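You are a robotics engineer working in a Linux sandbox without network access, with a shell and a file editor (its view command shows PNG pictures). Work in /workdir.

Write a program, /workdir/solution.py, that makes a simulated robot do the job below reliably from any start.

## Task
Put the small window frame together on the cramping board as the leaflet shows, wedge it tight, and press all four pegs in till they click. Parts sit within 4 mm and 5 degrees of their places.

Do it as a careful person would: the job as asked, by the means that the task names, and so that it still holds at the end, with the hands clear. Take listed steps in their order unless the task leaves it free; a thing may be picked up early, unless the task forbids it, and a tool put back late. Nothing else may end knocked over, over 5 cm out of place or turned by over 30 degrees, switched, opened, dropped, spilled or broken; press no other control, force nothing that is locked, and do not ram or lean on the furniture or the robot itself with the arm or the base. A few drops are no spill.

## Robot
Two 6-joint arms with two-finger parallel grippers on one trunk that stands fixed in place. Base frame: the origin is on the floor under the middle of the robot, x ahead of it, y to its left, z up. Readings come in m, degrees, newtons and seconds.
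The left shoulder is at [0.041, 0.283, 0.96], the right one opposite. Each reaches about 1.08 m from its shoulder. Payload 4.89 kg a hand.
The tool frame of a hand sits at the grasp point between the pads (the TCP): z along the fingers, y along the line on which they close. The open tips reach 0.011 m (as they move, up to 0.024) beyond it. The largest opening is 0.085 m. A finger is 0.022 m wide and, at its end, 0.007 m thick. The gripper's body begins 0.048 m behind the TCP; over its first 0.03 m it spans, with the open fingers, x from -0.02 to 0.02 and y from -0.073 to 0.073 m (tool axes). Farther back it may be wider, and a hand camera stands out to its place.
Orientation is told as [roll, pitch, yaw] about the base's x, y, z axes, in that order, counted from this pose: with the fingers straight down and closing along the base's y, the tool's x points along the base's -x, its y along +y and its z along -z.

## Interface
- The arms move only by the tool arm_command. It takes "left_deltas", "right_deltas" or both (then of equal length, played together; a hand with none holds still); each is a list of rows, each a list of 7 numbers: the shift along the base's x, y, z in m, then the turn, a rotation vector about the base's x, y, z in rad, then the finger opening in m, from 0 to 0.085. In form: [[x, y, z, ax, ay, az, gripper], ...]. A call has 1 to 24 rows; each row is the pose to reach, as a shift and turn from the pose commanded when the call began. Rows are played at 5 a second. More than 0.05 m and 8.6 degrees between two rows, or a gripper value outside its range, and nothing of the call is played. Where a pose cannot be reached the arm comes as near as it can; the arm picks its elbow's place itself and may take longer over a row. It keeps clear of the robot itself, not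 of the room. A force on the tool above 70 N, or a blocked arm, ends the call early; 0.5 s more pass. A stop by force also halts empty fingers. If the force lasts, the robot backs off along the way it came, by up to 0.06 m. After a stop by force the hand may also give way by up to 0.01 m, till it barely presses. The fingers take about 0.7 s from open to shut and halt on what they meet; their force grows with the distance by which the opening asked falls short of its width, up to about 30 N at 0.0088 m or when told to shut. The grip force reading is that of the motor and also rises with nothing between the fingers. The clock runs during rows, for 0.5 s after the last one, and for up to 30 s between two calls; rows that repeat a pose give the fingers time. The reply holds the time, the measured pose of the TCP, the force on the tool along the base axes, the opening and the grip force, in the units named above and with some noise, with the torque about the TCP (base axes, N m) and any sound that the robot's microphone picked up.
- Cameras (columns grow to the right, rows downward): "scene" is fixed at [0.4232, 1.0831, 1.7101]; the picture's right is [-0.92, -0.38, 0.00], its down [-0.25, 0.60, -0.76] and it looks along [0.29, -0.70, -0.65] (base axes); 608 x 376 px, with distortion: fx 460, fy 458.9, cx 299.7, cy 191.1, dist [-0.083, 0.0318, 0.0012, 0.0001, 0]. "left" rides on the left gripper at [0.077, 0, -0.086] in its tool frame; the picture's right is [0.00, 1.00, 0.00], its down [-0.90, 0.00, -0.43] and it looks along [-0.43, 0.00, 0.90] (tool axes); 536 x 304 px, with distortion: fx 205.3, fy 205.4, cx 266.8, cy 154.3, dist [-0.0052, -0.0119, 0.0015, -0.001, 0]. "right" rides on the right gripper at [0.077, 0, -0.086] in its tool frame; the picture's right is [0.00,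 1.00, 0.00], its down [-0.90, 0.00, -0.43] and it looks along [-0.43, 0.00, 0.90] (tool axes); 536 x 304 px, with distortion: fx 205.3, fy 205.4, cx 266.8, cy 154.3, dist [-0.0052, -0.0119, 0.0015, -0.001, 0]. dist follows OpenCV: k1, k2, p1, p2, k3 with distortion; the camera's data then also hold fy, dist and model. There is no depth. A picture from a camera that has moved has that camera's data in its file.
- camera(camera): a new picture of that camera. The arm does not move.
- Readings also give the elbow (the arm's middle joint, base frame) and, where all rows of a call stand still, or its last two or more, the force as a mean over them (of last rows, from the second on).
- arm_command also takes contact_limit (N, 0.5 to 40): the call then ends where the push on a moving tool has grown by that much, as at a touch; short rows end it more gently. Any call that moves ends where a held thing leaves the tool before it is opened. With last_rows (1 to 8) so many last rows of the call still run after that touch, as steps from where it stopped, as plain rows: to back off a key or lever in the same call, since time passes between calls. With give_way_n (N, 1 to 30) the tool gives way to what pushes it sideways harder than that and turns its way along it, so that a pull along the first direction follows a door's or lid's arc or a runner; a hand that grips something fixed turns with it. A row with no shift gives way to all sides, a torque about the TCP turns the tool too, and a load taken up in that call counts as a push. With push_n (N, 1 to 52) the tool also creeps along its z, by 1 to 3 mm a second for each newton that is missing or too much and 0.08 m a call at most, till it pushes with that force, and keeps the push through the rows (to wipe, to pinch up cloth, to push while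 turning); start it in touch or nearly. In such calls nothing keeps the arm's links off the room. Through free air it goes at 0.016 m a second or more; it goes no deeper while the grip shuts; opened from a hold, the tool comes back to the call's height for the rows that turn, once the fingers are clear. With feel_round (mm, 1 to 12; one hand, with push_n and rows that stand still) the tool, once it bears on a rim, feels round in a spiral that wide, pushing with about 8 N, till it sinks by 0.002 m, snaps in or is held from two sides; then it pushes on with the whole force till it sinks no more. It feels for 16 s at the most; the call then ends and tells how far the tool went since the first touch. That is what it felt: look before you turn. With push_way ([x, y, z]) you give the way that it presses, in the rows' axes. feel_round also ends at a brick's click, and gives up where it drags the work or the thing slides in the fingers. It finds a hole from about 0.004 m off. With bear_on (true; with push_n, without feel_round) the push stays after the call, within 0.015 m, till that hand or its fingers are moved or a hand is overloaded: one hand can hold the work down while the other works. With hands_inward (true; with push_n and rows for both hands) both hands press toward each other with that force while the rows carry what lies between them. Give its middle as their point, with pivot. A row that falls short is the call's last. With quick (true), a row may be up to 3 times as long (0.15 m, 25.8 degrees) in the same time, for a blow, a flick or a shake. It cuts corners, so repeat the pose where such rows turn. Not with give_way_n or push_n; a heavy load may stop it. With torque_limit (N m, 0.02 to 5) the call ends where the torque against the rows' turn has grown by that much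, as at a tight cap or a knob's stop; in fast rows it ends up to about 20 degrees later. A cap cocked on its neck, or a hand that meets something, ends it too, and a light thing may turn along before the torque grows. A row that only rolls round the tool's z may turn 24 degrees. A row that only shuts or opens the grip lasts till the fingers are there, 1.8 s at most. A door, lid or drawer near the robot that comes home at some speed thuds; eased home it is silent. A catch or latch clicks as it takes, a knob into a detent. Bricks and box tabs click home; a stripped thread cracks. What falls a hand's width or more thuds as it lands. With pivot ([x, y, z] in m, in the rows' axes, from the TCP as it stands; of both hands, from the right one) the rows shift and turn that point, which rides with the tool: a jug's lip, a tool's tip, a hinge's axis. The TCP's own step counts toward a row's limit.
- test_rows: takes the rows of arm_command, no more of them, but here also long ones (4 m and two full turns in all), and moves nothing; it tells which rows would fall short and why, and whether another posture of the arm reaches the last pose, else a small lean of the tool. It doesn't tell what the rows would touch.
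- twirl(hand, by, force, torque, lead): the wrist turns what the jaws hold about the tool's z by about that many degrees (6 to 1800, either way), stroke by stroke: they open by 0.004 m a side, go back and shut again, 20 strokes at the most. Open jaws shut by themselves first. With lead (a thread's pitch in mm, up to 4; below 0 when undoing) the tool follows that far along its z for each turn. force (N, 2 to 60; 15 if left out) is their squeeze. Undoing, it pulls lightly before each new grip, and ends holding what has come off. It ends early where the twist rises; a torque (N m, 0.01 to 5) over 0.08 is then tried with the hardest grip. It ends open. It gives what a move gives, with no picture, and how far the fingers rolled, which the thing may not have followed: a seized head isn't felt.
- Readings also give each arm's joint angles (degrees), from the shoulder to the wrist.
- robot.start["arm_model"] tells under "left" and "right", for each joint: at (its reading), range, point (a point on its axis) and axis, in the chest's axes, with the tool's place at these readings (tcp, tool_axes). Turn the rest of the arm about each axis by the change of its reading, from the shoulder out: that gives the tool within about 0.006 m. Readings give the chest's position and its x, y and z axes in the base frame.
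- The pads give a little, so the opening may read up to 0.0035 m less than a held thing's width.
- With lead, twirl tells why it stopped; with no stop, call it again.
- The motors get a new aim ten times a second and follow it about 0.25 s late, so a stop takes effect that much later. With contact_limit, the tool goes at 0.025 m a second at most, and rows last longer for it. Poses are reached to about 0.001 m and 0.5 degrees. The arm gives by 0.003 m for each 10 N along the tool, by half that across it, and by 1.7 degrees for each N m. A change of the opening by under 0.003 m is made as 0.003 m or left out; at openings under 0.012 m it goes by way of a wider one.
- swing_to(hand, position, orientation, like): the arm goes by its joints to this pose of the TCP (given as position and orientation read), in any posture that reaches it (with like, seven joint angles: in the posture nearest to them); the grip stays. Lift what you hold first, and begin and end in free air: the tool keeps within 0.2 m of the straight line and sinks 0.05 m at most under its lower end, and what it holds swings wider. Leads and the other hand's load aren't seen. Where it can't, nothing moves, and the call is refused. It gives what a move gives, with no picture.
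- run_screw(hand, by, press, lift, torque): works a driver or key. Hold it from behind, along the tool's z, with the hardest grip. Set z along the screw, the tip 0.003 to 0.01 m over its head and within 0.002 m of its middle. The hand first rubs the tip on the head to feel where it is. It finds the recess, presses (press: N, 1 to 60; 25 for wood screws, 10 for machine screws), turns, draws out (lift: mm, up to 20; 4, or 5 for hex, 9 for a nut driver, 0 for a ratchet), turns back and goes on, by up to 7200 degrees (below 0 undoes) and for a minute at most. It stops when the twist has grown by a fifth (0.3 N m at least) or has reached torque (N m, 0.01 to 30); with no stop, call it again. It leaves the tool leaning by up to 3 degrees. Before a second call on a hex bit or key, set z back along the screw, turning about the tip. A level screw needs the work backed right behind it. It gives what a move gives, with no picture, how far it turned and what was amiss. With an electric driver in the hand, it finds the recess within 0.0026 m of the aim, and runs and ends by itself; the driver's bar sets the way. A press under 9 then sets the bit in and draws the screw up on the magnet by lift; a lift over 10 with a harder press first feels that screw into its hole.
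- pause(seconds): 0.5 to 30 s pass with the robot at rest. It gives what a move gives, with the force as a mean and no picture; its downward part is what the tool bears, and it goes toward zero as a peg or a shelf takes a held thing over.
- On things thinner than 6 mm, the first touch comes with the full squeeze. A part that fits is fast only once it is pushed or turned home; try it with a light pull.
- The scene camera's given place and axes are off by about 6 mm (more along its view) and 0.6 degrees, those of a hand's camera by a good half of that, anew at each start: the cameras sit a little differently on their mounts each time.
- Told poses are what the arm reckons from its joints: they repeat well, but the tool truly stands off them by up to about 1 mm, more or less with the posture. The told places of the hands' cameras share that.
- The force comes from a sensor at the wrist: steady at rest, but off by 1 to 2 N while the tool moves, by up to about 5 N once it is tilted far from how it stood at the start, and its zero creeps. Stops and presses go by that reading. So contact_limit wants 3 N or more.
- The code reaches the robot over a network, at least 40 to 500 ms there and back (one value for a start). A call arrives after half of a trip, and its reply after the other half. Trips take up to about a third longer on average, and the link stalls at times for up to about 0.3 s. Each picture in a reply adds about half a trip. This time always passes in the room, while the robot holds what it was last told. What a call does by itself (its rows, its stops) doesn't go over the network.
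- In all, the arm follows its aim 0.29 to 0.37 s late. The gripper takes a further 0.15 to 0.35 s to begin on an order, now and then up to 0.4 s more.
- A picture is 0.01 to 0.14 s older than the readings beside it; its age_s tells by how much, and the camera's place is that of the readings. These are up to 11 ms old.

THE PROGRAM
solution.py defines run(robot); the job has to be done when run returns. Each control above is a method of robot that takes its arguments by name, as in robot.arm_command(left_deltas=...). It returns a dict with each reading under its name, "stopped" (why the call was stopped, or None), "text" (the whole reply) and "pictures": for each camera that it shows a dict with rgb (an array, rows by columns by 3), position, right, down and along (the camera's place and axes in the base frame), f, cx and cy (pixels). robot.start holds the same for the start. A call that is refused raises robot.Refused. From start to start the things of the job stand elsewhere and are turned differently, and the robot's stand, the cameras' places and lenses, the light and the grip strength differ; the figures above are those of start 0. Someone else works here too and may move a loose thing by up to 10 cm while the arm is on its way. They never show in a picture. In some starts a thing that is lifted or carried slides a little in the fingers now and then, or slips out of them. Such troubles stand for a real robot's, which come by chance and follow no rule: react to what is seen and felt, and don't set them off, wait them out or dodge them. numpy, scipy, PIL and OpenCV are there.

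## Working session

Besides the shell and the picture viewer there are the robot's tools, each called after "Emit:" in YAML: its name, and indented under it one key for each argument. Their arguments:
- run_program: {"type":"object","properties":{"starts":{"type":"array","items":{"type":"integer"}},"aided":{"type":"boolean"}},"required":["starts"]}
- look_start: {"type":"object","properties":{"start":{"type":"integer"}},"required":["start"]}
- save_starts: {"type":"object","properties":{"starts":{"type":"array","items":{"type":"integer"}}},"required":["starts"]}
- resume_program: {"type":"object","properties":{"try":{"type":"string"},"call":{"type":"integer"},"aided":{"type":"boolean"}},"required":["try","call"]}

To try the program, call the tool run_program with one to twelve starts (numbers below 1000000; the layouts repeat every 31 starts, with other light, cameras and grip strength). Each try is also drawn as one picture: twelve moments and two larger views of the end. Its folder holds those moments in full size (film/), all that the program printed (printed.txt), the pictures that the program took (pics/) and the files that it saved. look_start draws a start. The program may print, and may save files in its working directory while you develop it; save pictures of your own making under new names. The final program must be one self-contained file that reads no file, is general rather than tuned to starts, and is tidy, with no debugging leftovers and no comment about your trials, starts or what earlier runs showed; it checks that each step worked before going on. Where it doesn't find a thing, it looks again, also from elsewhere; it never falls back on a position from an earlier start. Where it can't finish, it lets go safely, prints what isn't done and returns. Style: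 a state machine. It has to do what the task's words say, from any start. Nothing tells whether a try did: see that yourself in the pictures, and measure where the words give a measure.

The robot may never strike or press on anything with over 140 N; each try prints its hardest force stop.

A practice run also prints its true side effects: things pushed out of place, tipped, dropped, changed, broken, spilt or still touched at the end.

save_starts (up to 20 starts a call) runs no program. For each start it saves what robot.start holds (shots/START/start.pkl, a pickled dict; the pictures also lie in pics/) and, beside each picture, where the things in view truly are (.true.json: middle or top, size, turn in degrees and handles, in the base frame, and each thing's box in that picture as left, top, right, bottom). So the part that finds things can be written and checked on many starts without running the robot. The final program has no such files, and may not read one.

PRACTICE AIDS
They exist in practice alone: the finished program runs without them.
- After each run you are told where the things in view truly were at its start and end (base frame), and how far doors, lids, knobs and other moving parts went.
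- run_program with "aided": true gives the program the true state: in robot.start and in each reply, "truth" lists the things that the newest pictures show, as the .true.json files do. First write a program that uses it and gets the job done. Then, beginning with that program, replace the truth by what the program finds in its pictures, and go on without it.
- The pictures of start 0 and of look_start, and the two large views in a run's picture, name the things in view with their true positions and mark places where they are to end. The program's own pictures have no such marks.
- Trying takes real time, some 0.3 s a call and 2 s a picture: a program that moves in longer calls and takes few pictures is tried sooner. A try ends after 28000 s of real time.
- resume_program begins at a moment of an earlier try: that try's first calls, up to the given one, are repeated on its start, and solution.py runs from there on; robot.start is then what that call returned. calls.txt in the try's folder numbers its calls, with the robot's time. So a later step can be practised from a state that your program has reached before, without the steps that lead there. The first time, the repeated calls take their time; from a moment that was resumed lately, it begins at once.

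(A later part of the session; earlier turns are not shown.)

```bash
cd /workdir && cat src/10_geometry.py src/20_shapes.py
```

```text
"""Builds the small window frame on the cramping board, wedges it and presses its pegs home.

The hand cameras are calibrated on the board, the parts are found by fitting their edges, and
every grip, push and route is checked against a box model of the arms and the bench. Lengths
are in metres, angles in degrees. A tool pose is (x, y, z, yaw, tilt, roll).
"""
import itertools

import cv2
import numpy as np
from numpy.linalg import inv, norm
from scipy.optimize import linprog
from scipy.spatial.transform import Rotation

BENCH_Z = 0.740
BOARD_Z = 0.762
UP = np.array([0.0, 0.0, 1.0])
CUBE = np.array(list(itertools.product((-1.0, 1.0), repeat=3)))
FINGERS_DOWN = np.diag([-1.0, 1.0, -1.0])


class Trouble(Exception):
    """A step went wrong in a way that a fresh look and another try may put right."""


# ---------------------------------------------------------------- geometry

def frame(x=0.0, y=0.0, z=0.0, yaw=0.0, pitch=0.0, roll=0.0):
    result = np.eye(4)
    result[:3, :3] = Rotation.from_euler("xyz", [roll, pitch, yaw], degrees=True).as_matrix()
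    result[:3, 3] = x, y, z
    return result


def nudge(change):
    """The frame for a small shift and a rotation vector in degrees."""
    result = np.eye(4)
    result[:3, :3] = cv2.Rodrigues(np.radians(change[3:]))[0]
    result[:3, 3] = change[:3]
    return result


def carry(transform, points):
    return np.asarray(points) @ transform[:3, :3].T + transform[:3, 3]


def unit(vectors):
    return vectors / np.maximum(norm(vectors, axis=-1, keepdims=True), 1e-9)


def wrap(angle):
    return (angle + 180.0) % 360.0 - 180.0


def heading(vector):
    return np.degrees(np.arctan2(vector[..., 1], vector[..., 0]))


def ramp(value, low, high):
    return np.clip((value - low) / (high - low), 0.0, 1.0)


def combinations(*choices):
    """One column for each list of choices, running through all their combinations."""
    return [grid.ravel() for grid in np.meshgrid(*choices, indexing="ij")]


def tool_frames(poses):
    poses = np.asarray(poses, float)
    flat = poses.reshape(-1, 6)
    frames = np.tile(np.eye(4), (len(flat), 1, 1))
    if len(flat):
        turns = Rotation.from_euler("ZXY", flat[:, [3, 5, 4]] * [1, 1, -1], degrees=True)
        frames[:, :3, :3] = turns.as_matrix() @ FINGERS_DOWN
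        frames[:, :3, 3] = flat[:, :3]
    return frames.reshape(poses.shape[:-1] + (4, 4))


def tool_poses(frames):
    """Yaw and roll are those of the closing line, and tilt leans the fingers about that line."""
    closing = frames[..., :3, 1]
    yaw = wrap(heading(closing) - 90.0)
    roll = np.degrees(np.arcsin(np.clip(closing[..., 2], -1.0, 1.0)))
    tilt = np.degrees(np.arctan2(-frames[..., 2, 0], -frames[..., 2, 2]))
    return np.concatenate([frames[..., :3, 3], np.stack([yaw, tilt, roll], -1)], -1)


def shifted(pose, shift):
    return np.asarray(pose) + np.r_[shift, 0.0, 0.0, 0.0]


def box(x0, x1, y0, y1, z0, z1):
    """A box, as the map that stretches the cube from -1 to 1 over it."""
    result = np.diag([abs(x1 - x0) / 2, abs(y1 - y0) / 2, abs(z1 - z0) / 2, 1.0])
    result[:3, 3] = (x0 + x1) / 2, (y0 + y1) / 2, (z0 + z1) / 2
    return result


def beams(starts, ends, side, radius):
    """Square boxes round the lines from starts to ends."""
    half = (ends - starts) / 2
    boxes = np.tile(np.eye(4), (len(starts), 1, 1))
    boxes[:, :3] = np.stack([half, side * radius, np.cross(unit(half), side) * radius, starts + half], -1)
    return boxes


def clearance(boxes, obstacles, enough=0.03):
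    """The least gap between each row of boxes and the obstacles, by separating axes."""
    least = np.full(boxes.shape[:-2], enough)
    spans, middles = boxes[..., :3, :3], boxes[..., :3, 3]
    for obstacle in obstacles:
        half = norm(obstacle[:3, :3], axis=0)
        axes = (obstacle[:3, :3] / half).T
        offset = middles - obstacle[:3, 3]
        gap = (abs(offset @ axes.T) - half - abs(axes @ spans).sum(-1)).max(-1)
        near = gap < least
        if near.any():
            own = unit(spans[near].transpose(0, 2, 1))
            tests = np.concatenate([own, unit(np.cross(own[:, :, None], axes).reshape(-1, 9, 3))], 1)
            apart = (abs(tests @ offset[near][:, :, None])[..., 0] - abs(tests @ spans[near]).sum(-1)
                     - abs(tests @ obstacle[:3, :3]).sum(-1))
            least[near] = np.minimum(least[near], np.maximum(gap[near], apart.max(-1)))
    return least.min(-1)


# ---------------------------------------------------------------- shapes

def oblong(x0, x1, y0, y1):
    return [(x0, y0), (x1, y0), (x1, y1), (x0, y1)]


def circle(x, y, radius, sides=16):
    turn = np.linspace(0.0, 2 * np.pi, sides, endpoint=False)
    return np.c_[x + radius * np.cos(turn), y + radius * np.sin(turn)]


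def level(outline, z):
    return np.c_[outline, np.full(len(outline), z)]


def prism(outline, z0, z1):
    return level(outline, z0), level(outline, z1)


def turned(x0, radius0, x1, radius1):
    """A cylinder or a blunt cone along x."""
    return tuple(np.roll(level(circle(0.0, 0.0, radius, 24), x), 1, axis=1)
                 for x, radius in ((x0, radius0), (x1, radius1)))


class Shape:
    """Convex solids, each spanned between two outlines, and the rims of holes in their faces."""

    def __init__(self, name, solids, rims=(), spacing=0.004, boxes=None):
        self.name = name
        self.corners = [np.vstack(solid) for solid in solids]
        self.size = np.ptp(np.vstack(self.corners), axis=0)
        self.boxes = np.array(boxes or [box(*np.c_[c.min(0), c.max(0)].ravel()) for c in self.corners])
        self.planes = []
        edges, skin = [], []
        for low, high in solids:
            middle = (low.mean(0) + high.mean(0)) / 2
            sides = unit(np.cross(np.roll(low, -1, 0) - low, high - low))
            sides *= np.sign(((low - middle) * sides).sum(1))[:, None]
            top = unit(high.mean(0) - middle)
            normals, anchors = np.vstack([sides, top, -top]), np.vstack([low, high[0], low[0]])
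            self.planes.append(np.c_[normals, -(normals * anchors).sum(1)])
            for i in range(len(low)):
                edges += [(low[i - 1], low[i], sides[i - 1], -top, 0), (high[i - 1], high[i], sides[i - 1], top, 0),
                          (low[i], high[i], sides[i - 1], sides[i], 1 if len(low) > 8 else 0)]
            skin += [middle + 0.6 * (share * low + (1 - share) * high - middle) for share in (0.0, 0.5, 1.0)]
        for rim, normal in rims:
            edges += [(rim[i - 1], rim[i], normal, normal, 2) for i in range(len(rim))]
        samples = []
        for start, end, one, other, style in edges:
            count = max(1, round(norm(end - start) / spacing))
            samples += [np.r_[start + (end - start) * (i + 0.5) / count, unit(end - start), one, other, style]
                        for i in range(count)]
        self.points, self.tangents, self.one, self.other, style = np.split(np.array(samples), [3, 6, 9, 12], 1)
        self.is_smooth, self.is_rim = style[:, 0] == 1, style[:, 0] == 2
        self.inside = np.vstack(skin)

    def edges_seen_from(self, eye):
        sight = unit(eye - self.points)
        one, other = (sight * self.one).sum(1), (sight * self.other).sum(1)
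        facing = np.where(self.is_smooth, one * other < 0, np.maximum(one, other) > 0.25 * self.is_rim)
        return np.flatnonzero(facing & (abs((sight * self.tangents).sum(1)) < 0.95))


def holes(places, radius, z):
    return [(level(circle(x, y, radius), z), UP) for x, y in places]


def mortise(x):
    return level(oblong(x - 0.0155, x + 0.0155, -0.0055, 0.0055), 0.02)[:, [0, 2, 1]], np.array([0.0, 1.0, 0.0])


def tenon(way):
    outline = [(0.055, -0.015), (0.079, -0.015), (0.085, -0.012), (0.085, 0.012), (0.079, 0.015), (0.055, 0.015)]
    return prism(np.array(outline) * way, -0.005, 0.005)


DOG_HOLES = [(-0.0975, 0.085), (-0.0975, -0.085)]
STILE_HOLES = [(0.095, 0.005), (-0.095, 0.005)]
BLOCK_HOLES = [(x, -0.024) for x in (-0.066, -0.022, 0.022, 0.066)]

BOARD = Shape("board",
              [prism(oblong(-0.15, 0.15, -0.18, 0.18), BENCH_Z - BOARD_Z, 0.0),
               prism(oblong(0.125, 0.15, -0.18, 0.18), 0.0, 0.022), prism(oblong(0.07, 0.125, 0.15, 0.18), 0.0, 0.022)],
              holes(DOG_HOLES, 0.008, 0.0) + holes(itertools.product((-0.135, 0.03), (-0.165, 0.165)), 0.004, 0.0),
              spacing=0.01)
LEAFLET = Shape("leaflet", [prism(oblong(0.0, 0.305, -0.21, 0.21), -0.002, 0.0)], spacing=0.01)
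BLOCK = Shape("peg block", [prism(oblong(-0.09, 0.09, -0.0475, 0.0475), -0.012, 0.012)],
              holes([(-0.04, 0.024), (0.04, 0.024)], 0.008, 0.012))
STILE = Shape("stile", [prism(oblong(-0.15, 0.15, -0.02, 0.02), -0.015, 0.015)],
              holes(STILE_HOLES, 0.005, 0.015) + [mortise(-0.095), mortise(0.095)], spacing=0.006)
RAIL = Shape("rail", [prism(oblong(-0.055, 0.055, -0.022, 0.022), -0.015, 0.015), tenon(1), tenon(-1)],
             holes([(-0.07, 0.0), (0.07, 0.0)], 0.0053, 0.005))
WEDGE = Shape("wedge", [prism([(-0.05, -0.006), (0.05, -0.014), (0.05, 0.014), (-0.05, 0.006)], -0.012, 0.012)],
              spacing=0.003, boxes=[frame(y=0.01 * way, yaw=4.57 * way) @ box(-0.05, 0.05, 0.0, -0.012 * way, -0.012, 0.012)
                                    for way in (1, -1)])
DOG = Shape("dog", [turned(-0.01, 0.012, 0.03, 0.012), turned(-0.027, 0.0077, -0.01, 0.0077),
                    turned(-0.03, 0.0055, -0.027, 0.0077)], spacing=0.0025,
            boxes=[frame(roll=spin) @ box(-0.01, 0.03, -0.012, 0.012, -0.005, 0.005) for spin in (0, 45, 90, 135)]
            + [box(-0.03, -0.01, -0.0077, 0.0077, -0.0077, 0.0077)])
PEG = Shape("peg", [turned(-0.016, 0.005, 0.025, 0.005), turned(-0.025, 0.0025, -0.016, 0.005)], spacing=0.002)
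ROUND = (DOG, PEG)


class Thing:
    """A shape at the pose where it was last seen."""

    def __init__(self, shape, pose):
        self.shape, self.pose = shape, pose

    @property
    def middle(self):
        return self.pose[:3, 3]

    @property
    def axis(self):
        return self.pose[:3, 0]

    @property
    def upright(self):
        return abs(self.axis[2]) > 0.8

    @property
    def on_side(self):
        return self.shape not in ROUND and abs(self.pose[2, 1]) > abs(self.pose[2, 2])

    @property
    def boxes(self):
        return self.pose @ self.shape.boxes

    @property
    def corners(self):
        return carry(self.pose, np.vstack(self.shape.corners))

    def hides(self, points, eye):
        """Which of the points lie behind or in this thing, as seen from the eye."""
        back = inv(self.pose)
        points, eye = carry(back, points), carry(back, eye)
        hidden = np.zeros(len(points), bool)
        for planes in self.shape.planes:
            here = points @ planes[:, :3].T + planes[:, 3] + 0.0006
            there = planes[:, :3] @ eye + planes[:, 3] + 0.0006
            share = here / np.where(abs(here - there) < 1e-9, 1e-9, here - there)
            enters = np.where(here > 0, np.where(there < 0, share, 2.0), 0.0).max(1)
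            leaves = np.where((here <= 0) & (there > 0), share, 1.0).min(1)
            hidden |= enters < leaves
        return hidden
```

```bash
cd /workdir && cat src/30_hand.py src/40_vision.py
```

```text
# ---------------------------------------------------------------- the robot's shape

OPEN = 0.085
PAD = 0.011                                     # half the width of a finger
LENS = np.array([0.077, 0.0, -0.086])           # the camera, in the tool frame
UPPER_ARM, FOREARM, INBOARD, WRIST_LINK, WRIST_TO_TCP = 0.425, 0.392, 0.134, 0.1, 0.242


def tip_reach(opening):
    """How far the fingertips stand beyond the TCP."""
    return np.sqrt(0.0575 ** 2 - (opening / 2 - 0.0055) ** 2) - 0.033


def gripper_boxes(opening):
    """The tips and the fingers first, then the knuckles, the linkage, the body and the camera."""
    tip, inner = tip_reach(opening), opening / 2
    pieces = [(PAD, inner + 0.0065, tip - 0.007, tip), (PAD, inner + 0.0125, tip - 0.042, tip - 0.007),
              (0.015, min(inner + 0.04, 0.075), -0.05, tip - 0.04)]
    return np.array([box(-half, half, way * inner, way * outer, z0, z1)
                     for half, outer, z0, z1 in pieces for way in (1, -1)]
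                    + [box(-0.022, 0.022, -0.075, 0.075, -0.1, -0.046), box(-0.062, 0.045, -0.045, 0.045, -0.16, -0.08),
                       box(0.04, 0.106, -0.025, 0.025, -0.125, -0.074)])


class Posture:
    """The elbow-up posture of one arm for each of many tool frames."""

    def __init__(self, side, frames):
        self.side, self.frames = side, frames
        self.shoulder = np.array([0.06, 0.42 * side, 0.96])
        self.axis = frames[:, :3, 2]
        self.wrist = frames[:, :3, 3] - WRIST_TO_TCP * self.axis
        out = self.wrist - self.shoulder
        swing = np.arctan2(out[:, 1], out[:, 0]) + side * np.arcsin(INBOARD / np.maximum(norm(out[:, :2], axis=1), 0.2))
        self.ahead = np.c_[np.cos(swing), np.sin(swing), np.zeros(len(swing))]
        self.across = np.cross(UP, self.ahead)
        self.link = unit(np.cross(self.axis, self.across))
        out = out - WRIST_LINK * self.link
        self.run, self.rise = (out * self.ahead).sum(1), out[:, 2]
        self.stretch = np.hypot(self.run, self.rise)
        self.twist = np.degrees(np.arccos(np.clip(-(frames[:, :3, 0] * self.link).sum(1), -1.0, 1.0)))
        self.in_reach = (self.stretch < 0.811) & (self.stretch > 0.25) & (self.twist < 168.0)

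    def boxes(self):
        """The forearm and the three wrist housings, with a margin."""
        stretch = np.minimum(self.stretch, UPPER_ARM + FOREARM)
        lift = np.arctan2(self.rise, self.run) + np.arccos(
            np.clip((UPPER_ARM ** 2 + stretch ** 2 - FOREARM ** 2) / (2 * UPPER_ARM * stretch), -1.0, 1.0))
        elbow = self.shoulder + UPPER_ARM * (np.cos(lift)[:, None] * self.ahead + np.sin(lift)[:, None] * UP)
        inner = self.wrist - WRIST_LINK * self.link
        outward = self.side * self.across
        outer = inner + INBOARD * outward
        return np.stack([beams(elbow, outer, self.across, 0.05),
                         beams(inner, outer + 0.06 * outward, self.link, 0.055),
                         beams(inner - 0.065 * self.link, self.wrist, self.across, 0.055),
                         beams(self.wrist - 0.07 * self.axis, self.wrist + 0.1 * self.axis, self.link, 0.055)], 1)


# ---------------------------------------------------------------- vision

CELL = 0.002                                    # the size of a cell in the maps of the bench

# How freely a fit may shift and turn a thing.
AT_REST = np.array([0.01, 0.01, 1e-6, 1e-4, 1e-4, 10.0])
ROUGHLY_AT_REST = np.array([0.01, 0.01, 0.003, 0.5, 0.5, 10.0])
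PROPPED = np.array([0.01, 0.01, 0.005, 5.0, 5.0, 10.0])
IN_A_HOLE = np.array([0.0001, 0.0001, 0.003, 0.3, 0.3, 1e-4])
FIXED = np.array([0.001, 0.001, 1e-6, 1e-4, 1e-4, 0.15])
IN_HAND = np.array([0.0002, 0.0002, 0.003, 0.3, 3.0, 1.0])


def lattice(x0, x1, y0, y1, z):
    """The points of a map, with x running along its rows and y down its columns."""
    x, y = np.meshgrid(np.arange(x0, x1, CELL), np.arange(y0, y1, CELL))
    return np.stack([x, y, np.full(x.shape, z)], -1)


def hull(pixels):
    """The convex outline of the pixels, in eighths of a pixel."""
    return cv2.convexHull(np.round(np.clip(pixels, -2000, 2000) * 8).astype(np.int32))


def paint(image, pixels, value, grow=0):
    cv2.fillConvexPoly(image, hull(pixels), value, shift=3)
    cv2.polylines(image, [hull(pixels)], True, value, 2 * grow + 1, shift=3)


def sample(image, pixels):
    pixels = pixels.astype(np.float32)
    return cv2.remap(image, pixels[..., 0], pixels[..., 1], cv2.INTER_LINEAR)


def camera_frame(picture):
    result = frame(*picture["position"])
    result[:3, :3] = Rotation.from_matrix(np.array([picture["right"], picture["down"], picture["along"]]).T).as_matrix()
    return result


class View:
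    """A picture from a hand's camera, placed by that hand's present calibration."""

    def __init__(self, hand, picture, tool, opening):
        self.hand, self.picture, self.tool, self.opening = hand, picture, tool, opening
        self.told = camera_frame(picture)
        red, green, blue = cv2.split(cv2.GaussianBlur(np.asarray(picture["rgb"], np.float32), (0, 0), 0.6) + 6.0)
        self.tone = cv2.merge([(red + green + blue) / 3, 2.0 * (red - green), green - blue])
        self.colour = cv2.GaussianBlur(cv2.merge([np.log(red / green), np.log(green)]), (0, 0), 0.7)
        slope = norm(np.dstack([cv2.Sobel(self.tone, cv2.CV_32F, *way) / 8 for way in ((1, 0), (0, 1))]), axis=2)
        slope /= cv2.blur(self.tone[..., 0], (7, 7)) + 25.0
        self.grain = cv2.medianBlur(np.uint8(np.minimum(1500 * slope, 255)), 41) / np.float32(1500)
        self.settle()

    def settle(self):
        """Takes over the hand's calibration and blanks out the hand's own fingers."""
        self.camera = self.told @ self.hand.mount
        self.eye = self.camera[:3, 3]
        self.free = np.zeros(self.tone.shape[:2], np.uint8)
        self.free[3:-3, 3:-3] = 1
        for piece in self.tool @ gripper_boxes(self.opening)[:7]:
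            paint(self.free, self.project(carry(piece, CUBE)), 0, 2 if self.hand.calibrated else 10)

    def project(self, points, camera=None):
        camera = self.camera if camera is None else camera
        local = (points - camera[:3, 3]) @ camera[:3, :3]
        depth = np.maximum(local[..., 2], 1e-3)
        x, y = local[..., 0] / depth, local[..., 1] / depth
        k1, k2, p1, p2, k3 = self.picture.get("dist", [0.0] * 5)
        r2 = np.minimum(x * x + y * y, 3.0)
        scale = 1 + r2 * (k1 + r2 * (k2 + r2 * k3)) + 2 * np.clip(p1 * y + p2 * x, -0.02, 0.02)
        return np.stack([self.picture["f"] * (x * scale + p2 * r2) + self.picture["cx"],
                         self.picture.get("fy", self.picture["f"]) * (y * scale + p1 * r2) + self.picture["cy"]], -1)

    def shows(self, points, things):
        """Which points are in the picture and hidden neither by the fingers nor by the things."""
        shown = sample(self.free, self.project(points)[None])[0] > 0 if len(points) else np.zeros(0, bool)
        for thing in things:
            if shown.any():
                shown[shown] = ~thing.hides(points[shown], self.eye)
        return shown

    def colour_of(self, points, things=()):
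        """The median redness and log brightness at the points, or None if none shows."""
        shown = self.shows(points, things)
        return np.median(sample(self.colour, self.project(points[shown])[None])[0], 0) if shown.any() else None

    def level_map(self, points, things):
        """A map of new edges, as doubled angles, and of the redness; also how well each cell is seen."""
        pixels, height = self.project(points), points[0, 0, 2]
        tone = sample(self.tone, pixels)
        across, down = (cv2.Sobel(tone, cv2.CV_32F, *way) / (8 * tone[..., :1] + 200.0) for way in ((1, 0), (0, 1)))
        doubled = np.dstack([(across ** 2 - down ** 2).sum(-1), 2 * (across * down).sum(-1)])
        slope = np.sqrt(norm(doubled, axis=-1))
        strength = ramp(slope, 0.008, 0.04) * slope / (cv2.dilate(slope, np.ones((3, 3))) + 1e-6)
        free = self.free.copy()
        for corners in (carry(thing.pose, corners) for thing in things for corners in thing.shape.corners):
            cv2.polylines(free, [hull(self.project(corners))], True, 0, 3, shift=3)
            if corners[:, 2].max() > height:
                paint(free, self.project(np.maximum(corners, [-9.0, -9.0, height])), 0)
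        return (np.dstack([unit(doubled) * strength[..., None], sample(self.colour, pixels)[..., 0] - self.hand.grey]),
                sample(free, pixels)[..., None] / ((points - self.eye) ** 2).sum(-1, keepdims=True) ** 1.5)

    def visible_edges(self, thing, others):
        index = thing.shape.edges_seen_from(carry(inv(thing.pose), self.eye))
        return index[self.shows(carry(thing.pose, thing.shape.points[index]), [thing, *others])]

    def match(self, thing, index, reach):
        """Seeks the picture's edge across each sampled edge: its normal, place, miss and clarity.

        A lying dog is as grey as the bench, so its edges need not stand out from the grain.
        """
        points = carry(thing.pose, thing.shape.points[index])
        pixels = self.project(points)
        along = unit(self.project(points + 0.001 * thing.shape.tangents[index] @ thing.pose[:3, :3].T) - pixels)
        normals = along[:, ::-1] * [1, -1]
        steps = np.arange(-2 * reach - 1.5, 2 * reach + 1.6, 0.5)
        line = pixels[:, None] + normals[:, None] * steps[:, None]
        left, middle, right = (sample(self.tone, line + aside * along[:, None]) for aside in (-1.0, 0.0, 1.0))
        profile = (left + middle + right) / 3
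        light = profile[..., 0].mean(1, keepdims=True) + 25.0
        slope, aslant = norm(profile[:, 2:] - profile[:, :-2], axis=2) / light, norm(left - right, axis=2)[:, 2:-2] / (2 * light)
        before, here, after = slope[:, :-2], slope[:, 1:-1], slope[:, 2:]
        peaks = (here >= before) & (here > after) & (sample(self.free, line[:, 2:-2]) > 0)
        misses = steps[2:-2] + 0.25 * (before - after) / np.minimum(before + after - 2 * here, -1e-6)
        grain = sample(self.grain, pixels[:, None]) + 0.002
        clarity = peaks * ramp(here, 0.01, 0.03)
        if thing.shape is not DOG or thing.upright:
            clarity = np.minimum(clarity, ramp(here / grain, 1.2, 2.4)) * ramp(aslant / (here + 1e-6), 0.9, 0.45)
        merit = (clarity + 0.1) * peaks * np.minimum(here, 0.12) * np.exp(-0.5 * (misses / reach) ** 2)
        best = np.arange(len(index)), merit.argmax(1)
        miss = np.where(peaks[best], misses[best], 0.0)
        return normals, (normals * pixels).sum(1) + miss, miss, clarity[best]


def solve(misses, weights, spread, change, slack):
    """Robust least squares for the change that cancels the misses, with a prior of that spread."""
    for _ in range(3):
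        now = misses(change)
        slopes = np.stack([(misses(change + step) - now) / 0.01 for step in np.diag(spread) * 0.01], 1)
        trust = weights / (1 + (now / slack) ** 2) / 0.7 ** 2
        curvature = slopes.T @ (slopes * trust[:, None]) + np.eye(len(spread))
        change = change - spread * np.linalg.solve(curvature, slopes.T @ (trust * now) + change / spread)
    return change


def fit(thing, views, others, spread=AT_REST, axes=None, reaches=(4.0, 2.5, 1.5, 1.0)):
    """Moves the thing till its edges lie on those in the views; spread is its freedom along the axes."""
    start = thing.pose
    axes = frame(*thing.middle) if axes is None else axes
    rest, change = inv(axes) @ start, np.zeros(6)
    seen = [(view, view.visible_edges(thing, others)) for view in views]
    seen = [(view, index) for view, index in seen if len(index) >= 6]
    for reach in reaches if seen else ():
        found = [(view, thing.shape.points[index], *view.match(thing, index, reach)) for view, index in seen]

        def misses(trial):
            pose = axes @ nudge(trial) @ rest
            return np.concatenate([(view.project(carry(pose, points)) * normals).sum(1) - places
                                   for view, points, normals, places, _, _ in found])

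        change = solve(misses, np.concatenate([each[-1] for each in found]), spread, change, 0.6 * reach)
        thing.pose = axes @ nudge(change) @ rest


def support(thing, views, others):
    """The share of the thing's visible edges that the views bear out, and how much of it they show.

    The dull steel of a dog never stands out all round, so less is asked of it.
    """
    hits, rims, shown = [np.zeros(0)], [np.zeros(0, bool)], 0.0
    for view in views:
        index = view.visible_edges(thing, others)
        if len(index) >= 6:
            _, _, miss, clarity = view.match(thing, index, 1.0)
            hits.append(clarity * ramp(abs(miss), 1.8, 1.0))
            rims.append(thing.shape.is_rim[index])
            shown = max(shown, len(index) / len(thing.shape.edges_seen_from(carry(inv(thing.pose), view.eye))))
    hits, weights = np.concatenate(hits), 1.0 + np.concatenate(rims)
    share = (hits @ weights) / max(weights.sum(), 1.0)
    if thing.shape is DOG:
        share = share / 0.8 if thing.upright else (share - 0.2) / 0.7
    return share, shown


def calibrate(hand, views, board, others):
    """Finds how the camera sits on its mount, together with the place of the board."""
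    spread = np.array([0.003, 0.003, 0.003, 0.4, 0.4, 0.4, 0.01, 0.01, 1.0])
    start, change = board.pose, np.zeros(9)
    for reach in (5.0, 4.0, 3.0, 2.0, 1.5, 1.0, 1.0):
        seen = [(view, view.visible_edges(board, others)) for view in views]
        found = [(view, BOARD.points[index], *view.match(board, index, reach), 1 + 2 * BOARD.is_rim[index])
                 for view, index in seen if len(index)]

        def misses(trial):
            mount, pose = nudge(trial[:6]), start @ frame(trial[6], trial[7], yaw=trial[8])
            return np.concatenate([(view.project(carry(pose, points), view.told @ mount) * normals).sum(1) - places
                                   for view, points, normals, places, _, _, _ in found])

        change = solve(misses, np.concatenate([each[-2] * each[-1] for each in found]), spread, change, 0.4 * reach)
        hand.mount, board.pose = nudge(change[:6]), start @ frame(change[6], change[7], yaw=change[8])
        hand.calibrated = reach <= 2.0
        for view in views:
            view.settle()
    top = carry(board.pose, level(np.transpose(combinations(*[np.linspace(-0.1, 0.1, 12)] * 2)), 0.0))
    hand.grey = np.median([colour[0] for colour in (view.colour_of(top, others) for view in views) if colour is not None])
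```

```bash
cd /workdir && cat src/50_scene.py src/60_arm.py
```

```text
# ---------------------------------------------------------------- what lies on the bench

STANDING = frame(pitch=-90.0)
LEANING = frame(z=0.005, pitch=-59.6)

# How each shape can rest on a flat top, and the steps in which its turn is sought.
RESTS = {
    STILE: [(frame(z=0.015), np.arange(0, 180, 3))],
    RAIL: [(frame(z=0.015), np.arange(0, 180, 5))],
    BLOCK: [(frame(z=0.012), np.arange(0, 180, 5))],
    WEDGE: [(frame(z=0.012), np.arange(0, 360, 8))],
    DOG: [(frame(z=0.03) @ STANDING, [0]), (frame(z=0.012), np.arange(0, 360, 12))],
    PEG: [(frame(z=0.005), np.arange(0, 180, 10))],
}
# How a part that has fallen may lie besides: on its side.
ON_SIDE = {STILE: [(frame(z=0.02, roll=roll), np.arange(0, 180, 3)) for roll in (90.0, -90.0)],
           RAIL: [(frame(z=0.022, roll=90.0), np.arange(0, 180, 5))],
           WEDGE: [(frame(z=0.01, pitch=-4.57, roll=90.0), np.arange(0, 360, 8))]}
# The range of each shape's redness, counted from that of the grey board.
REDNESS = {STILE: (0.04, 0.7), RAIL: (0.04, 0.7), BLOCK: (-0.07, 0.13),
           WEDGE: (-0.12, 0.25), DOG: (-0.06, 0.1), PEG: (0.0, 0.4)}
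# The holes in which a thing may stand: its shape, what they are in, their places, and the height of its middle.
SOCKETS = [(PEG, BLOCK, BLOCK_HOLES, 0.021), (PEG, STILE, STILE_HOLES, 0.015), (DOG, BOARD, DOG_HOLES, 0.01)]
CONTENTS = {STILE: 2, RAIL: 2, BLOCK: 1, PEG: 4, WEDGE: 2, DOG: 2}

# The heights at which things come to lie: on the bench, on the board and on the frame.
LEVELS = (BENCH_Z, BOARD_Z, BOARD_Z + 0.029)
# In the board's frame: the part of the bench that is in reach, the bench top, the post and the work further left.
REACH = np.array([[-0.2, -0.56], [0.48, 0.76]])
BENCH = box(-0.2, 0.49, -0.54, 1.3, -0.2, BENCH_Z - BOARD_Z)
POST = np.array([box(-0.348, -0.317, -0.8, -0.572, -0.5, 0.25), box(-0.328, -0.2, -0.8, -0.626, -0.5, 1.2)])
OTHER_WORK = np.array([box(-0.105, -0.025, 0.67, 0.75, -0.03, 0.15), box(-0.02, 0.5, 0.74, 1.3, -0.03, 0.25)])


def redness_range(thing):
    """The top of a standing dog mirrors the light, and may look bluer than its side."""
    return (-0.17, 0.13) if thing.shape is DOG and thing.upright else REDNESS[thing.shape]


def outline_from_above(shape, rest):
    """The edge samples that the resting shape shows from straight above, and their directions."""
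    index = shape.edges_seen_from(carry(inv(rest), 5 * UP))
    points = carry(rest, shape.points[index])
    shown = ~Thing(shape, rest).hides(points, 5 * UP) & (points[:, 2] > 0.8 * rest[2, 3])
    _, spaced = np.unique(np.round(points[shown, :2] / 0.004), axis=0, return_index=True)
    return points[shown][spaced], shape.tangents[index[shown][spaced]] @ rest[:3, :3].T


def edge_filters(outline, tangents, yaw):
    """The pair of filters that matches the turned outline to a map of doubled angles."""
    half = int(norm(outline[:, :2], axis=1).max() / CELL) + 2
    columns, rows = np.round(carry(frame(yaw=yaw), outline)[:, :2] / CELL).astype(int).T + half
    doubled = 2 * np.radians(heading(tangents) + yaw + 90.0)
    filters = np.zeros((2, 2 * half + 1, 2 * half + 1), np.float32)
    np.add.at(filters, (slice(None), rows, columns), np.array([np.cos(doubled), np.sin(doubled)]) / len(outline))
    return filters


def board_in(view):
    """The board, found by its pair of dog holes, or None."""
    points = lattice(0.5, 1.1, -0.5, 0.6, BOARD_Z)
    pixels = view.project(points)
    light = sample(view.colour, pixels)[..., 1]
    depth = cv2.morphologyEx(light, cv2.MORPH_BLACKHAT, np.ones((13, 13)))
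    depth = cv2.GaussianBlur(np.minimum(depth, 1.0), (0, 0), 2.2) * sample(view.free, pixels)
    peaks = (depth > 0.3) & (depth == cv2.dilate(depth, np.ones((11, 11))))
    spots = points[peaks][np.argsort(-depth[peaks])[:25]]
    best, best_share = None, 0.75
    for left, right in itertools.permutations(spots, 2):
        yaw = wrap(heading(left - right) - 90.0)
        if abs(norm(left - right) - 2 * DOG_HOLES[0][1]) < 0.012 and abs(yaw) < 30.0:
            board = Thing(BOARD, frame(*(left + right) / 2, yaw) @ frame(-DOG_HOLES[0][0]))
            fit(board, [view], [], ROUGHLY_AT_REST, reaches=(2.5, 2.0, 1.5, 1.0))
            share, shown = support(board, [view], [])
            if share > best_share and shown > 0.4:
                best, best_share = Thing(BOARD, frame(*board.middle[:2], BOARD_Z, heading(board.pose[:3, 0]))), share
    return best


def leaflet_in(views, board):
    """The leaflet that leans behind the board, found by its white margin, or None."""
    rim = np.array([(0.0, y, 0.0) for y in np.linspace(-0.2, 0.2, 12)]
                   + [(x, y, 0.0) for x in np.linspace(0.01, 0.13, 6) for y in (-0.21, 0.21)])
    inward = np.where(rim[:, :1] == 0.0, [0.007, 0.0, 0.0], rim * [0.0, -0.007 / 0.21, 0.0])
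    feet = level(np.transpose(combinations(np.arange(0.16, 0.34, 0.007), np.arange(-0.24, 0.24, 0.01))), BENCH_Z - BOARD_Z)
    tried = []
    for yaw in np.arange(-20.0, 21.0, 2.5):
        inner, outer = (carry(board.pose, feet[:, None] + carry(frame(yaw=yaw) @ LEANING, rim + way * inward)) for way in (1, -1))
        score = np.zeros(len(feet))
        for view in views:
            inside, outside = view.project(inner), view.project(outer)
            step = sample(view.colour, inside)[..., 1] - sample(view.colour, outside)[..., 1]
            score += (np.clip(step, -0.6, 0.6) * sample(view.free, inside) * sample(view.free, outside)).sum(1)
        tried.append((score.max(), Thing(LEAFLET, board.pose @ frame(*feet[score.argmax()], yaw) @ LEANING)))
    leaflet = max(tried, key=lambda each: each[0])[1]
    fit(leaflet, views, [board], ROUGHLY_AT_REST)
    share, _ = support(leaflet, views, [board])
    return leaflet if share > 0.6 else None


def overlap(thing, other):
    if clearance(thing.boxes, other.boxes) > 1e-6:
        return False
    return other.hides(carry(thing.pose, thing.shape.inside), thing.middle + 1e-6).mean() > 0.1


class Scene:
    """The board and the things round it, as far as they have been seen."""

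    def __init__(self, board):
        self.board, self.surveyed = board, board.pose
        self.things, self.phantoms = [], []
        self.last_loss = board.middle

    def all(self, shape):
        return [thing for thing in self.things if thing.shape is shape]

    def others(self, *these):
        return [thing for thing in [self.board, *self.things] if thing not in these]

    def missing(self):
        return [shape for shape, count in CONTENTS.items() if len(self.all(shape)) < count]

    def on_board(self, x=0.0, y=0.0, z=0.0, yaw=0.0):
        return self.board.pose @ frame(x, y, z, yaw)

    def is_in_the_way(self, thing):
        """Whether the thing lies on the board or on another part."""
        return not self.host(thing) and self.floor(carry(thing.pose, thing.shape.points), thing).max() > BENCH_Z

    def floor(self, points, *except_these):
        """The height of the highest top under each point."""
        boxes = np.vstack([thing.boxes for thing in self.others(*except_these)])
        tops = boxes[:, 2, 3] + abs(boxes[:, 2, :3]).sum(1)
        points = points[..., None, :]
        local = (inv(boxes[:, :3, :3])[..., :2] @ (points - boxes[:, :3, 3])[..., :2, None])[..., 0]
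        return np.where((abs(local).max(-1) < 1.0) & (tops < points[..., 2]), tops, BENCH_Z).max(-1)

    def settle(self, thing):
        """Lets the thing down on to what lies under it; tells whether it then lies level."""
        sway = 0.0 if thing.upright else 0.3
        for _ in range(3):
            axes = frame(*thing.middle, heading(thing.axis))
            points = carry(inv(axes) @ thing.pose, thing.shape.points)
            points[:, :2] *= 1.0 - 0.006 / np.ptp(points[:, :2], axis=0)
            points[:, 1] *= thing.shape not in ROUND
            gaps = thing.middle[2] + points[:, 2] - self.floor(carry(axes, points * [1, 1, 0]) + 0.05 * UP, thing)
            rise, pitch, roll = linprog([1.0, 0.0, 0.0], np.c_[-np.ones(len(points)), points[:, 0], -points[:, 1]], gaps,
                                        bounds=[(None, None), (-sway, sway), np.array([-sway, sway]) * (thing.shape not in ROUND)]).x
            thing.pose = axes @ frame(z=rise, pitch=np.degrees(pitch), roll=np.degrees(roll)) @ inv(axes) @ thing.pose
            if abs(pitch) + abs(roll) < 0.002:
                break
        return thing.upright or abs(thing.axis[2]) < 0.01 and (thing.shape in ROUND or abs(thing.pose[2, :3]).max() > 0.9999)

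    def lay(self, thing, views):
        """Fits a loose thing to the views, level or propped up as the things under it allow."""
        others = self.others(thing)
        fit(thing, views, others, AT_REST if self.settle(thing) else PROPPED, reaches=(6.0, 4.0, 2.5))
        seen = thing.pose
        if self.settle(thing):
            fit(thing, views, others, AT_REST, reaches=(2.5, 1.5, 1.0))
        else:
            thing.pose = seen
            fit(thing, views, others, PROPPED)

    def post(self):
        return self.board.pose @ POST

    def obstacles(self, *except_these, post=True):
        return np.vstack([self.board.pose @ np.vstack([[BENCH], OTHER_WORK])] + [self.post()] * post
                         + [thing.boxes for thing in self.others(*except_these)])

    def host(self, thing):
        """The thing in whose hole this one stands, if any."""
        if thing.upright:
            foot = thing.middle - 0.02 * thing.axis
            return next((other for other in self.others(thing) if other.hides(foot[None], foot + 1e-6)[0]), None)

    def move(self, thing, pose):
        for guest in [other for other in self.things if self.host(other) is thing]:
            guest.pose = pose @ inv(thing.pose) @ guest.pose
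        thing.pose = pose

    def forget(self, thing):
        gone = [other for other in self.things if other is thing or self.host(other) is thing]
        self.things = [other for other in self.things if other not in gone]
        self.last_loss = thing.middle

    def likeness(self, thing, views):
        """How well the views bear out a thing that is not yet known; at least two of them have to show it."""
        others, (low, high) = self.others(), redness_range(thing)
        shares, shown = np.array([support(thing, [view], others) for view in views]).T
        colours = [(view.colour_of(carry(thing.pose, thing.shape.inside), others), view.hand.grey) for view in views]
        redness = [colour[0] - grey for colour, grey in colours if colour is not None]
        if ((shares > 0.4) & (shown > 0.2)).sum() < 2 or shown.max() < 0.33 or redness and not low < np.median(redness) < high:
            return 0.0
        doubts = sum(other.shape is thing.shape and norm(other.middle - thing.middle) < 0.015 for other in self.phantoms)
        return np.average(shares, weights=shown) - 0.1 * doubts

    def align(self, view):
        """Shifts the scene by the little that this arm, in this posture, sees the board off its place."""
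        seen = Thing(BOARD, self.surveyed)
        fit(seen, [view], self.things, FIXED, reaches=(2.0, 1.5, 1.0))
        shift = seen.pose @ inv(self.board.pose)
        for thing in self.others(view.hand.held):
            thing.pose = shift @ thing.pose

    def refresh(self, view, *targets):
        """Measures the targets, follows what has moved and forgets what is gone; returns the things it saw."""
        self.align(view)
        seen = []
        for thing in sorted(self.things, key=lambda each: each.shape in ROUND):
            if thing.shape is LEAFLET or thing is view.hand.held or thing not in self.things \
                    or norm(thing.corners - view.eye, axis=1).min() > 0.33:
                continue
            others, trial = self.others(thing), Thing(thing.shape, thing.pose)
            fit(trial, [view], others, IN_A_HOLE if self.host(thing) else AT_REST, reaches=(3.0, 2.0, 1.5, 1.0))
            share, shown = support(trial, [view], others)
            thing.note = round(float(share), 2), round(shown, 2)
            if share > 0.55 and shown > 0.2:
                if thing in targets or share > support(thing, [view], others)[0] + 0.1:
                    self.move(thing, trial.pose)
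                seen.append(thing)
            elif share < 0.35 and shown > (0.33 if thing.upright else 0.5):
                self.forget(thing)
        return seen

    def complete(self, views, spot=None):
        """Seeks what is missing on the whole bench, or round that spot and on top of other things too; returns its finds."""
        known, region, levels = len(self.things), REACH + self.board.middle[:2], LEVELS[:1]
        if spot is not None:
            region, levels = np.clip(spot[:2] + [[-0.22], [0.22]], *region), LEVELS
            views = [view for view in views if norm((view.eye - spot)[:2]) < 0.35]
        for shape in CONTENTS if len(views) > 1 else ():
            if shape in self.missing():
                self.admit(self.standing(shape, views))
            while shape in self.missing() and self.admit(self.lying(shape, views, region, levels)):
                pass
        return self.things[known:]

    def admit(self, candidates):
        """Takes in the likeliest of the candidates, as far as they are missing; tells whether there was any."""
        known = len(self.things)
        for share, thing in sorted(candidates, key=lambda each: -each[0]):
            thing.note = round(float(share), 2)
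            rivals = self.all(thing.shape) if self.host(thing) else self.others()
            if share > 0.62 and thing.shape in self.missing() and not any(overlap(thing, other) for other in rivals):
                self.things.append(thing)
        return len(self.things) > known

    def standing(self, shape, views):
        """A thing of that shape in each hole that takes one, with its likeness."""
        for guest, host_shape, places, height in SOCKETS:
            for host, (x, y) in itertools.product(self.others(), places):
                if guest is shape and host.shape is host_shape:
                    thing = Thing(shape, host.pose @ frame(x, y, height) @ STANDING)
                    fit(thing, views, self.others(), IN_A_HOLE, reaches=(2.0, 1.0))
                    yield self.likeness(thing, views), thing

    def lying(self, shape, views, region, levels):
        """Things of that shape wherever the views hint at one, with their likeness."""
        rests = RESTS[shape] + ON_SIDE.get(shape, []) * (len(levels) > 1)
        for (rest, yaws), floor in itertools.product(rests, levels):
            for pose in itertools.islice(self.proposals(shape, views, rest, yaws, floor, region), 12):
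                for turn in (0,) if shape is RAIL or len(yaws) == 1 else (0, 180):
                    thing = Thing(shape, frame(*pose[:3, 3], turn) @ frame(*-pose[:3, 3]) @ pose)
                    self.lay(thing, views)
                    yield self.likeness(thing, views), thing

    def proposals(self, shape, views, rest, yaws, floor, region):
        """Free places at which the views show the shape's outline, the likeliest first."""
        outline, tangents = outline_from_above(shape, rest)
        points = lattice(*region.T.ravel(), floor + np.median(outline[:, 2]))
        maps = [view.level_map(points, self.others()) for view in views]
        fused = np.float32(sum(layers * weight for layers, weight in maps) / (1.0 + sum(weight for _, weight in maps)))
        scores = np.array([sum(cv2.filter2D(fused[..., i], -1, kernel)
                               for i, kernel in enumerate(edge_filters(outline, tangents, yaw))) for yaw in yaws])
        redness = cv2.GaussianBlur(fused[..., 2], (0, 0), 1.0)
        least, _ = redness_range(Thing(shape, rest))
        best = scores.max(0) * ramp(redness, least - 0.08, least)
        peaks = np.argwhere((best > 0.1) & (best == cv2.dilate(best, np.ones((7, 7)))))
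        for row, column in sorted(peaks, key=lambda cell: -best[tuple(cell)]):
            x, y, _ = points[row, column]
            pose = frame(x, y, floor, yaws[scores[:, row, column].argmax()]) @ rest
            thing = Thing(shape, pose)
            self.settle(thing)
            if abs(thing.middle[2] - pose[2, 3]) < 0.017:
                yield pose


# ---------------------------------------------------------------- one arm

def path_through(corners, step=0.002, turn=0.5):
    legs = [np.array(corners[:1], float)]
    for start, end in zip(corners, corners[1:]):
        count = int(max(norm(end[:3] - start[:3]) / step, abs(end[3:] - start[3:]).sum() / turn)) + 1
        legs.append(np.linspace(start, end, count + 1)[1:])
    return np.vstack(legs)


class Arm:
    """Commands one arm by absolute poses, and keeps its readings and its camera's calibration."""

    def __init__(self, robot, name):
        self.robot, self.name, self.side = robot, name, 1 if name == "left" else -1
        self.mount, self.calibrated, self.grey = np.eye(4), False, 0.0
        self.held, self.grasp, self.clicks = None, None, 0
        self.read(robot.start)
        self.aim, self.opening = self.pose, min(self.width, OPEN)
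        self.lens = inv(self.tool) @ camera_frame(robot.start["pictures"][name])
        self.home = np.array([0.41, 0.45 if self.side > 0 else -0.37, 0.96, 0.0, 0.0, 0.0])

    def read(self, reply):
        roll, pitch, yaw = reply[self.name + "_orientation"]
        self.tool = frame(*reply[self.name + "_position"], yaw, pitch, roll)
        self.tool[:3, :3] = self.tool[:3, :3] @ FINGERS_DOWN
        self.pose = self.unwound(tool_poses(self.tool))
        self.force = np.array(reply[self.name + "_ft_force"], float)
        self.width = reply[self.name + "_width"]
        heard = [line for line in reply["text"].splitlines() if line.startswith("heard")]
        self.clicks += any("snap" in line or "click" in line for line in heard)
        if self.held:
            self.held.pose = self.tool @ self.grasp

    def unwound(self, pose):
        """The pose with its yaw counted the way in which the wrist can turn to it."""
        middle = heading(Posture(self.side, tool_frames([pose])).ahead[0])
        return np.r_[pose[:3], middle + wrap(pose[3] - middle), pose[4:]]

    @property
    def parked(self):
        return norm(self.aim[:3] - self.home[:3]) < 0.01

    def within_reach(self, pose, shift):
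        """The pose moved by as much of the shift as is in reach."""
        poses = pose + np.outer(np.linspace(0.0, 1.0, 21), np.r_[shift, 0.0, 0.0, 0.0])
        return poses[Posture(self.side, tool_frames(poses[1:])).in_reach.cumprod().sum()]

    def above(self, pose, height=0.84):
        """The pose raised to that height as far as is in reach, square to the line on which the fingers close."""
        way = frame(yaw=pose[3], roll=pose[5])[:3, 2]
        return self.within_reach(pose, max(height - pose[2], 0.0) * way)

    def boxes(self, pose):
        tool = tool_frames(pose)
        return np.vstack([tool @ gripper_boxes(OPEN), Posture(self.side, tool[None]).boxes()[0]])

    def command(self, rows, **options):
        reply = self.robot.arm_command(**{self.name + "_deltas": [[*map(float, row), self.opening] for row in rows]},
                                       **options)
        self.read(reply)
        fell_short = "out of reach" in reply["text"]
        if reply["stopped"] or fell_short:
            self.aim = self.pose
        if self.held and ("left the tool" in (reply["stopped"] or "") or self.width < self.opening + 0.003):
            raise Trouble(f"the {self.held.shape.name} slipped from the fingers")
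        if fell_short:
            raise Trouble("a pose was out of reach")
        return reply["stopped"]

    def follow(self, corners, step=0.04, rest=1, touch=None, **options):
        """Goes through the poses in rows of that step. With touch, tells whether that force stopped it."""
        path = path_through([self.aim, *map(self.unwound, corners)], min(0.002, step / 4))
        frames, at = tool_frames(path), 0
        if touch:
            options["contact_limit"] = touch
        while True:
            turns = Rotation.from_matrix(frames[:, :3, :3] @ frames[at, :3, :3].T).as_rotvec()
            deltas, rows = np.c_[path[:, :3] - path[at, :3], turns], []
            while at < len(path) - 1 and len(rows) < 24 - rest and norm(turns[at]) < 2.6:
                gone = np.cumsum(norm(np.diff(deltas[at:].reshape(-1, 2, 3), axis=0), axis=2) / [step, 0.14], 0).max(1)
                at += max(1, np.searchsorted(gone, 1.001))
                rows.append(deltas[at])
            arrived = at == len(path) - 1
            stopped = self.command(rows + rows[-1:] * (rest * arrived), **options)
            if stopped and not touch:
                raise Trouble("the arm met something")
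            if stopped:
                return True
            self.aim = path[at]
            if arrived:
                return False

    def move(self, pose, **options):
        return self.follow([pose], **options)

    def shift(self, shift, **options):
        return self.move(shifted(self.aim, shift), **options)

    def move_exactly(self, pose):
        """Moves in free air, and makes up for what the arm falls short."""
        for _ in range(3):
            self.move(pose, step=0.02, rest=2)
            error = self.pose - self.aim
            if norm(error[:3]) < 0.0007 and abs(error[3:]).max() < 0.5:
                return
            self.aim = self.pose

    def stroke(self, shift, force):
        """Moves level by the shift while bearing down with that force."""
        self.shift(shift, step=0.004, push_n=force, push_way=[0.0, 0.0, -1.0])
        self.aim = self.pose

    def set_fingers(self, opening):
        self.opening = float(np.clip(opening, 0.0, OPEN))
        self.command(np.zeros((3, 6)))

    def look(self):
        picture = self.robot.camera(camera=self.name)["pictures"][self.name]
        self.tool = camera_frame(picture) @ inv(self.lens)
        if self.held:
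            self.held.pose = self.tool @ self.grasp
        return View(self, picture, self.tool, float(np.clip(self.width, 0.0, OPEN)))
```

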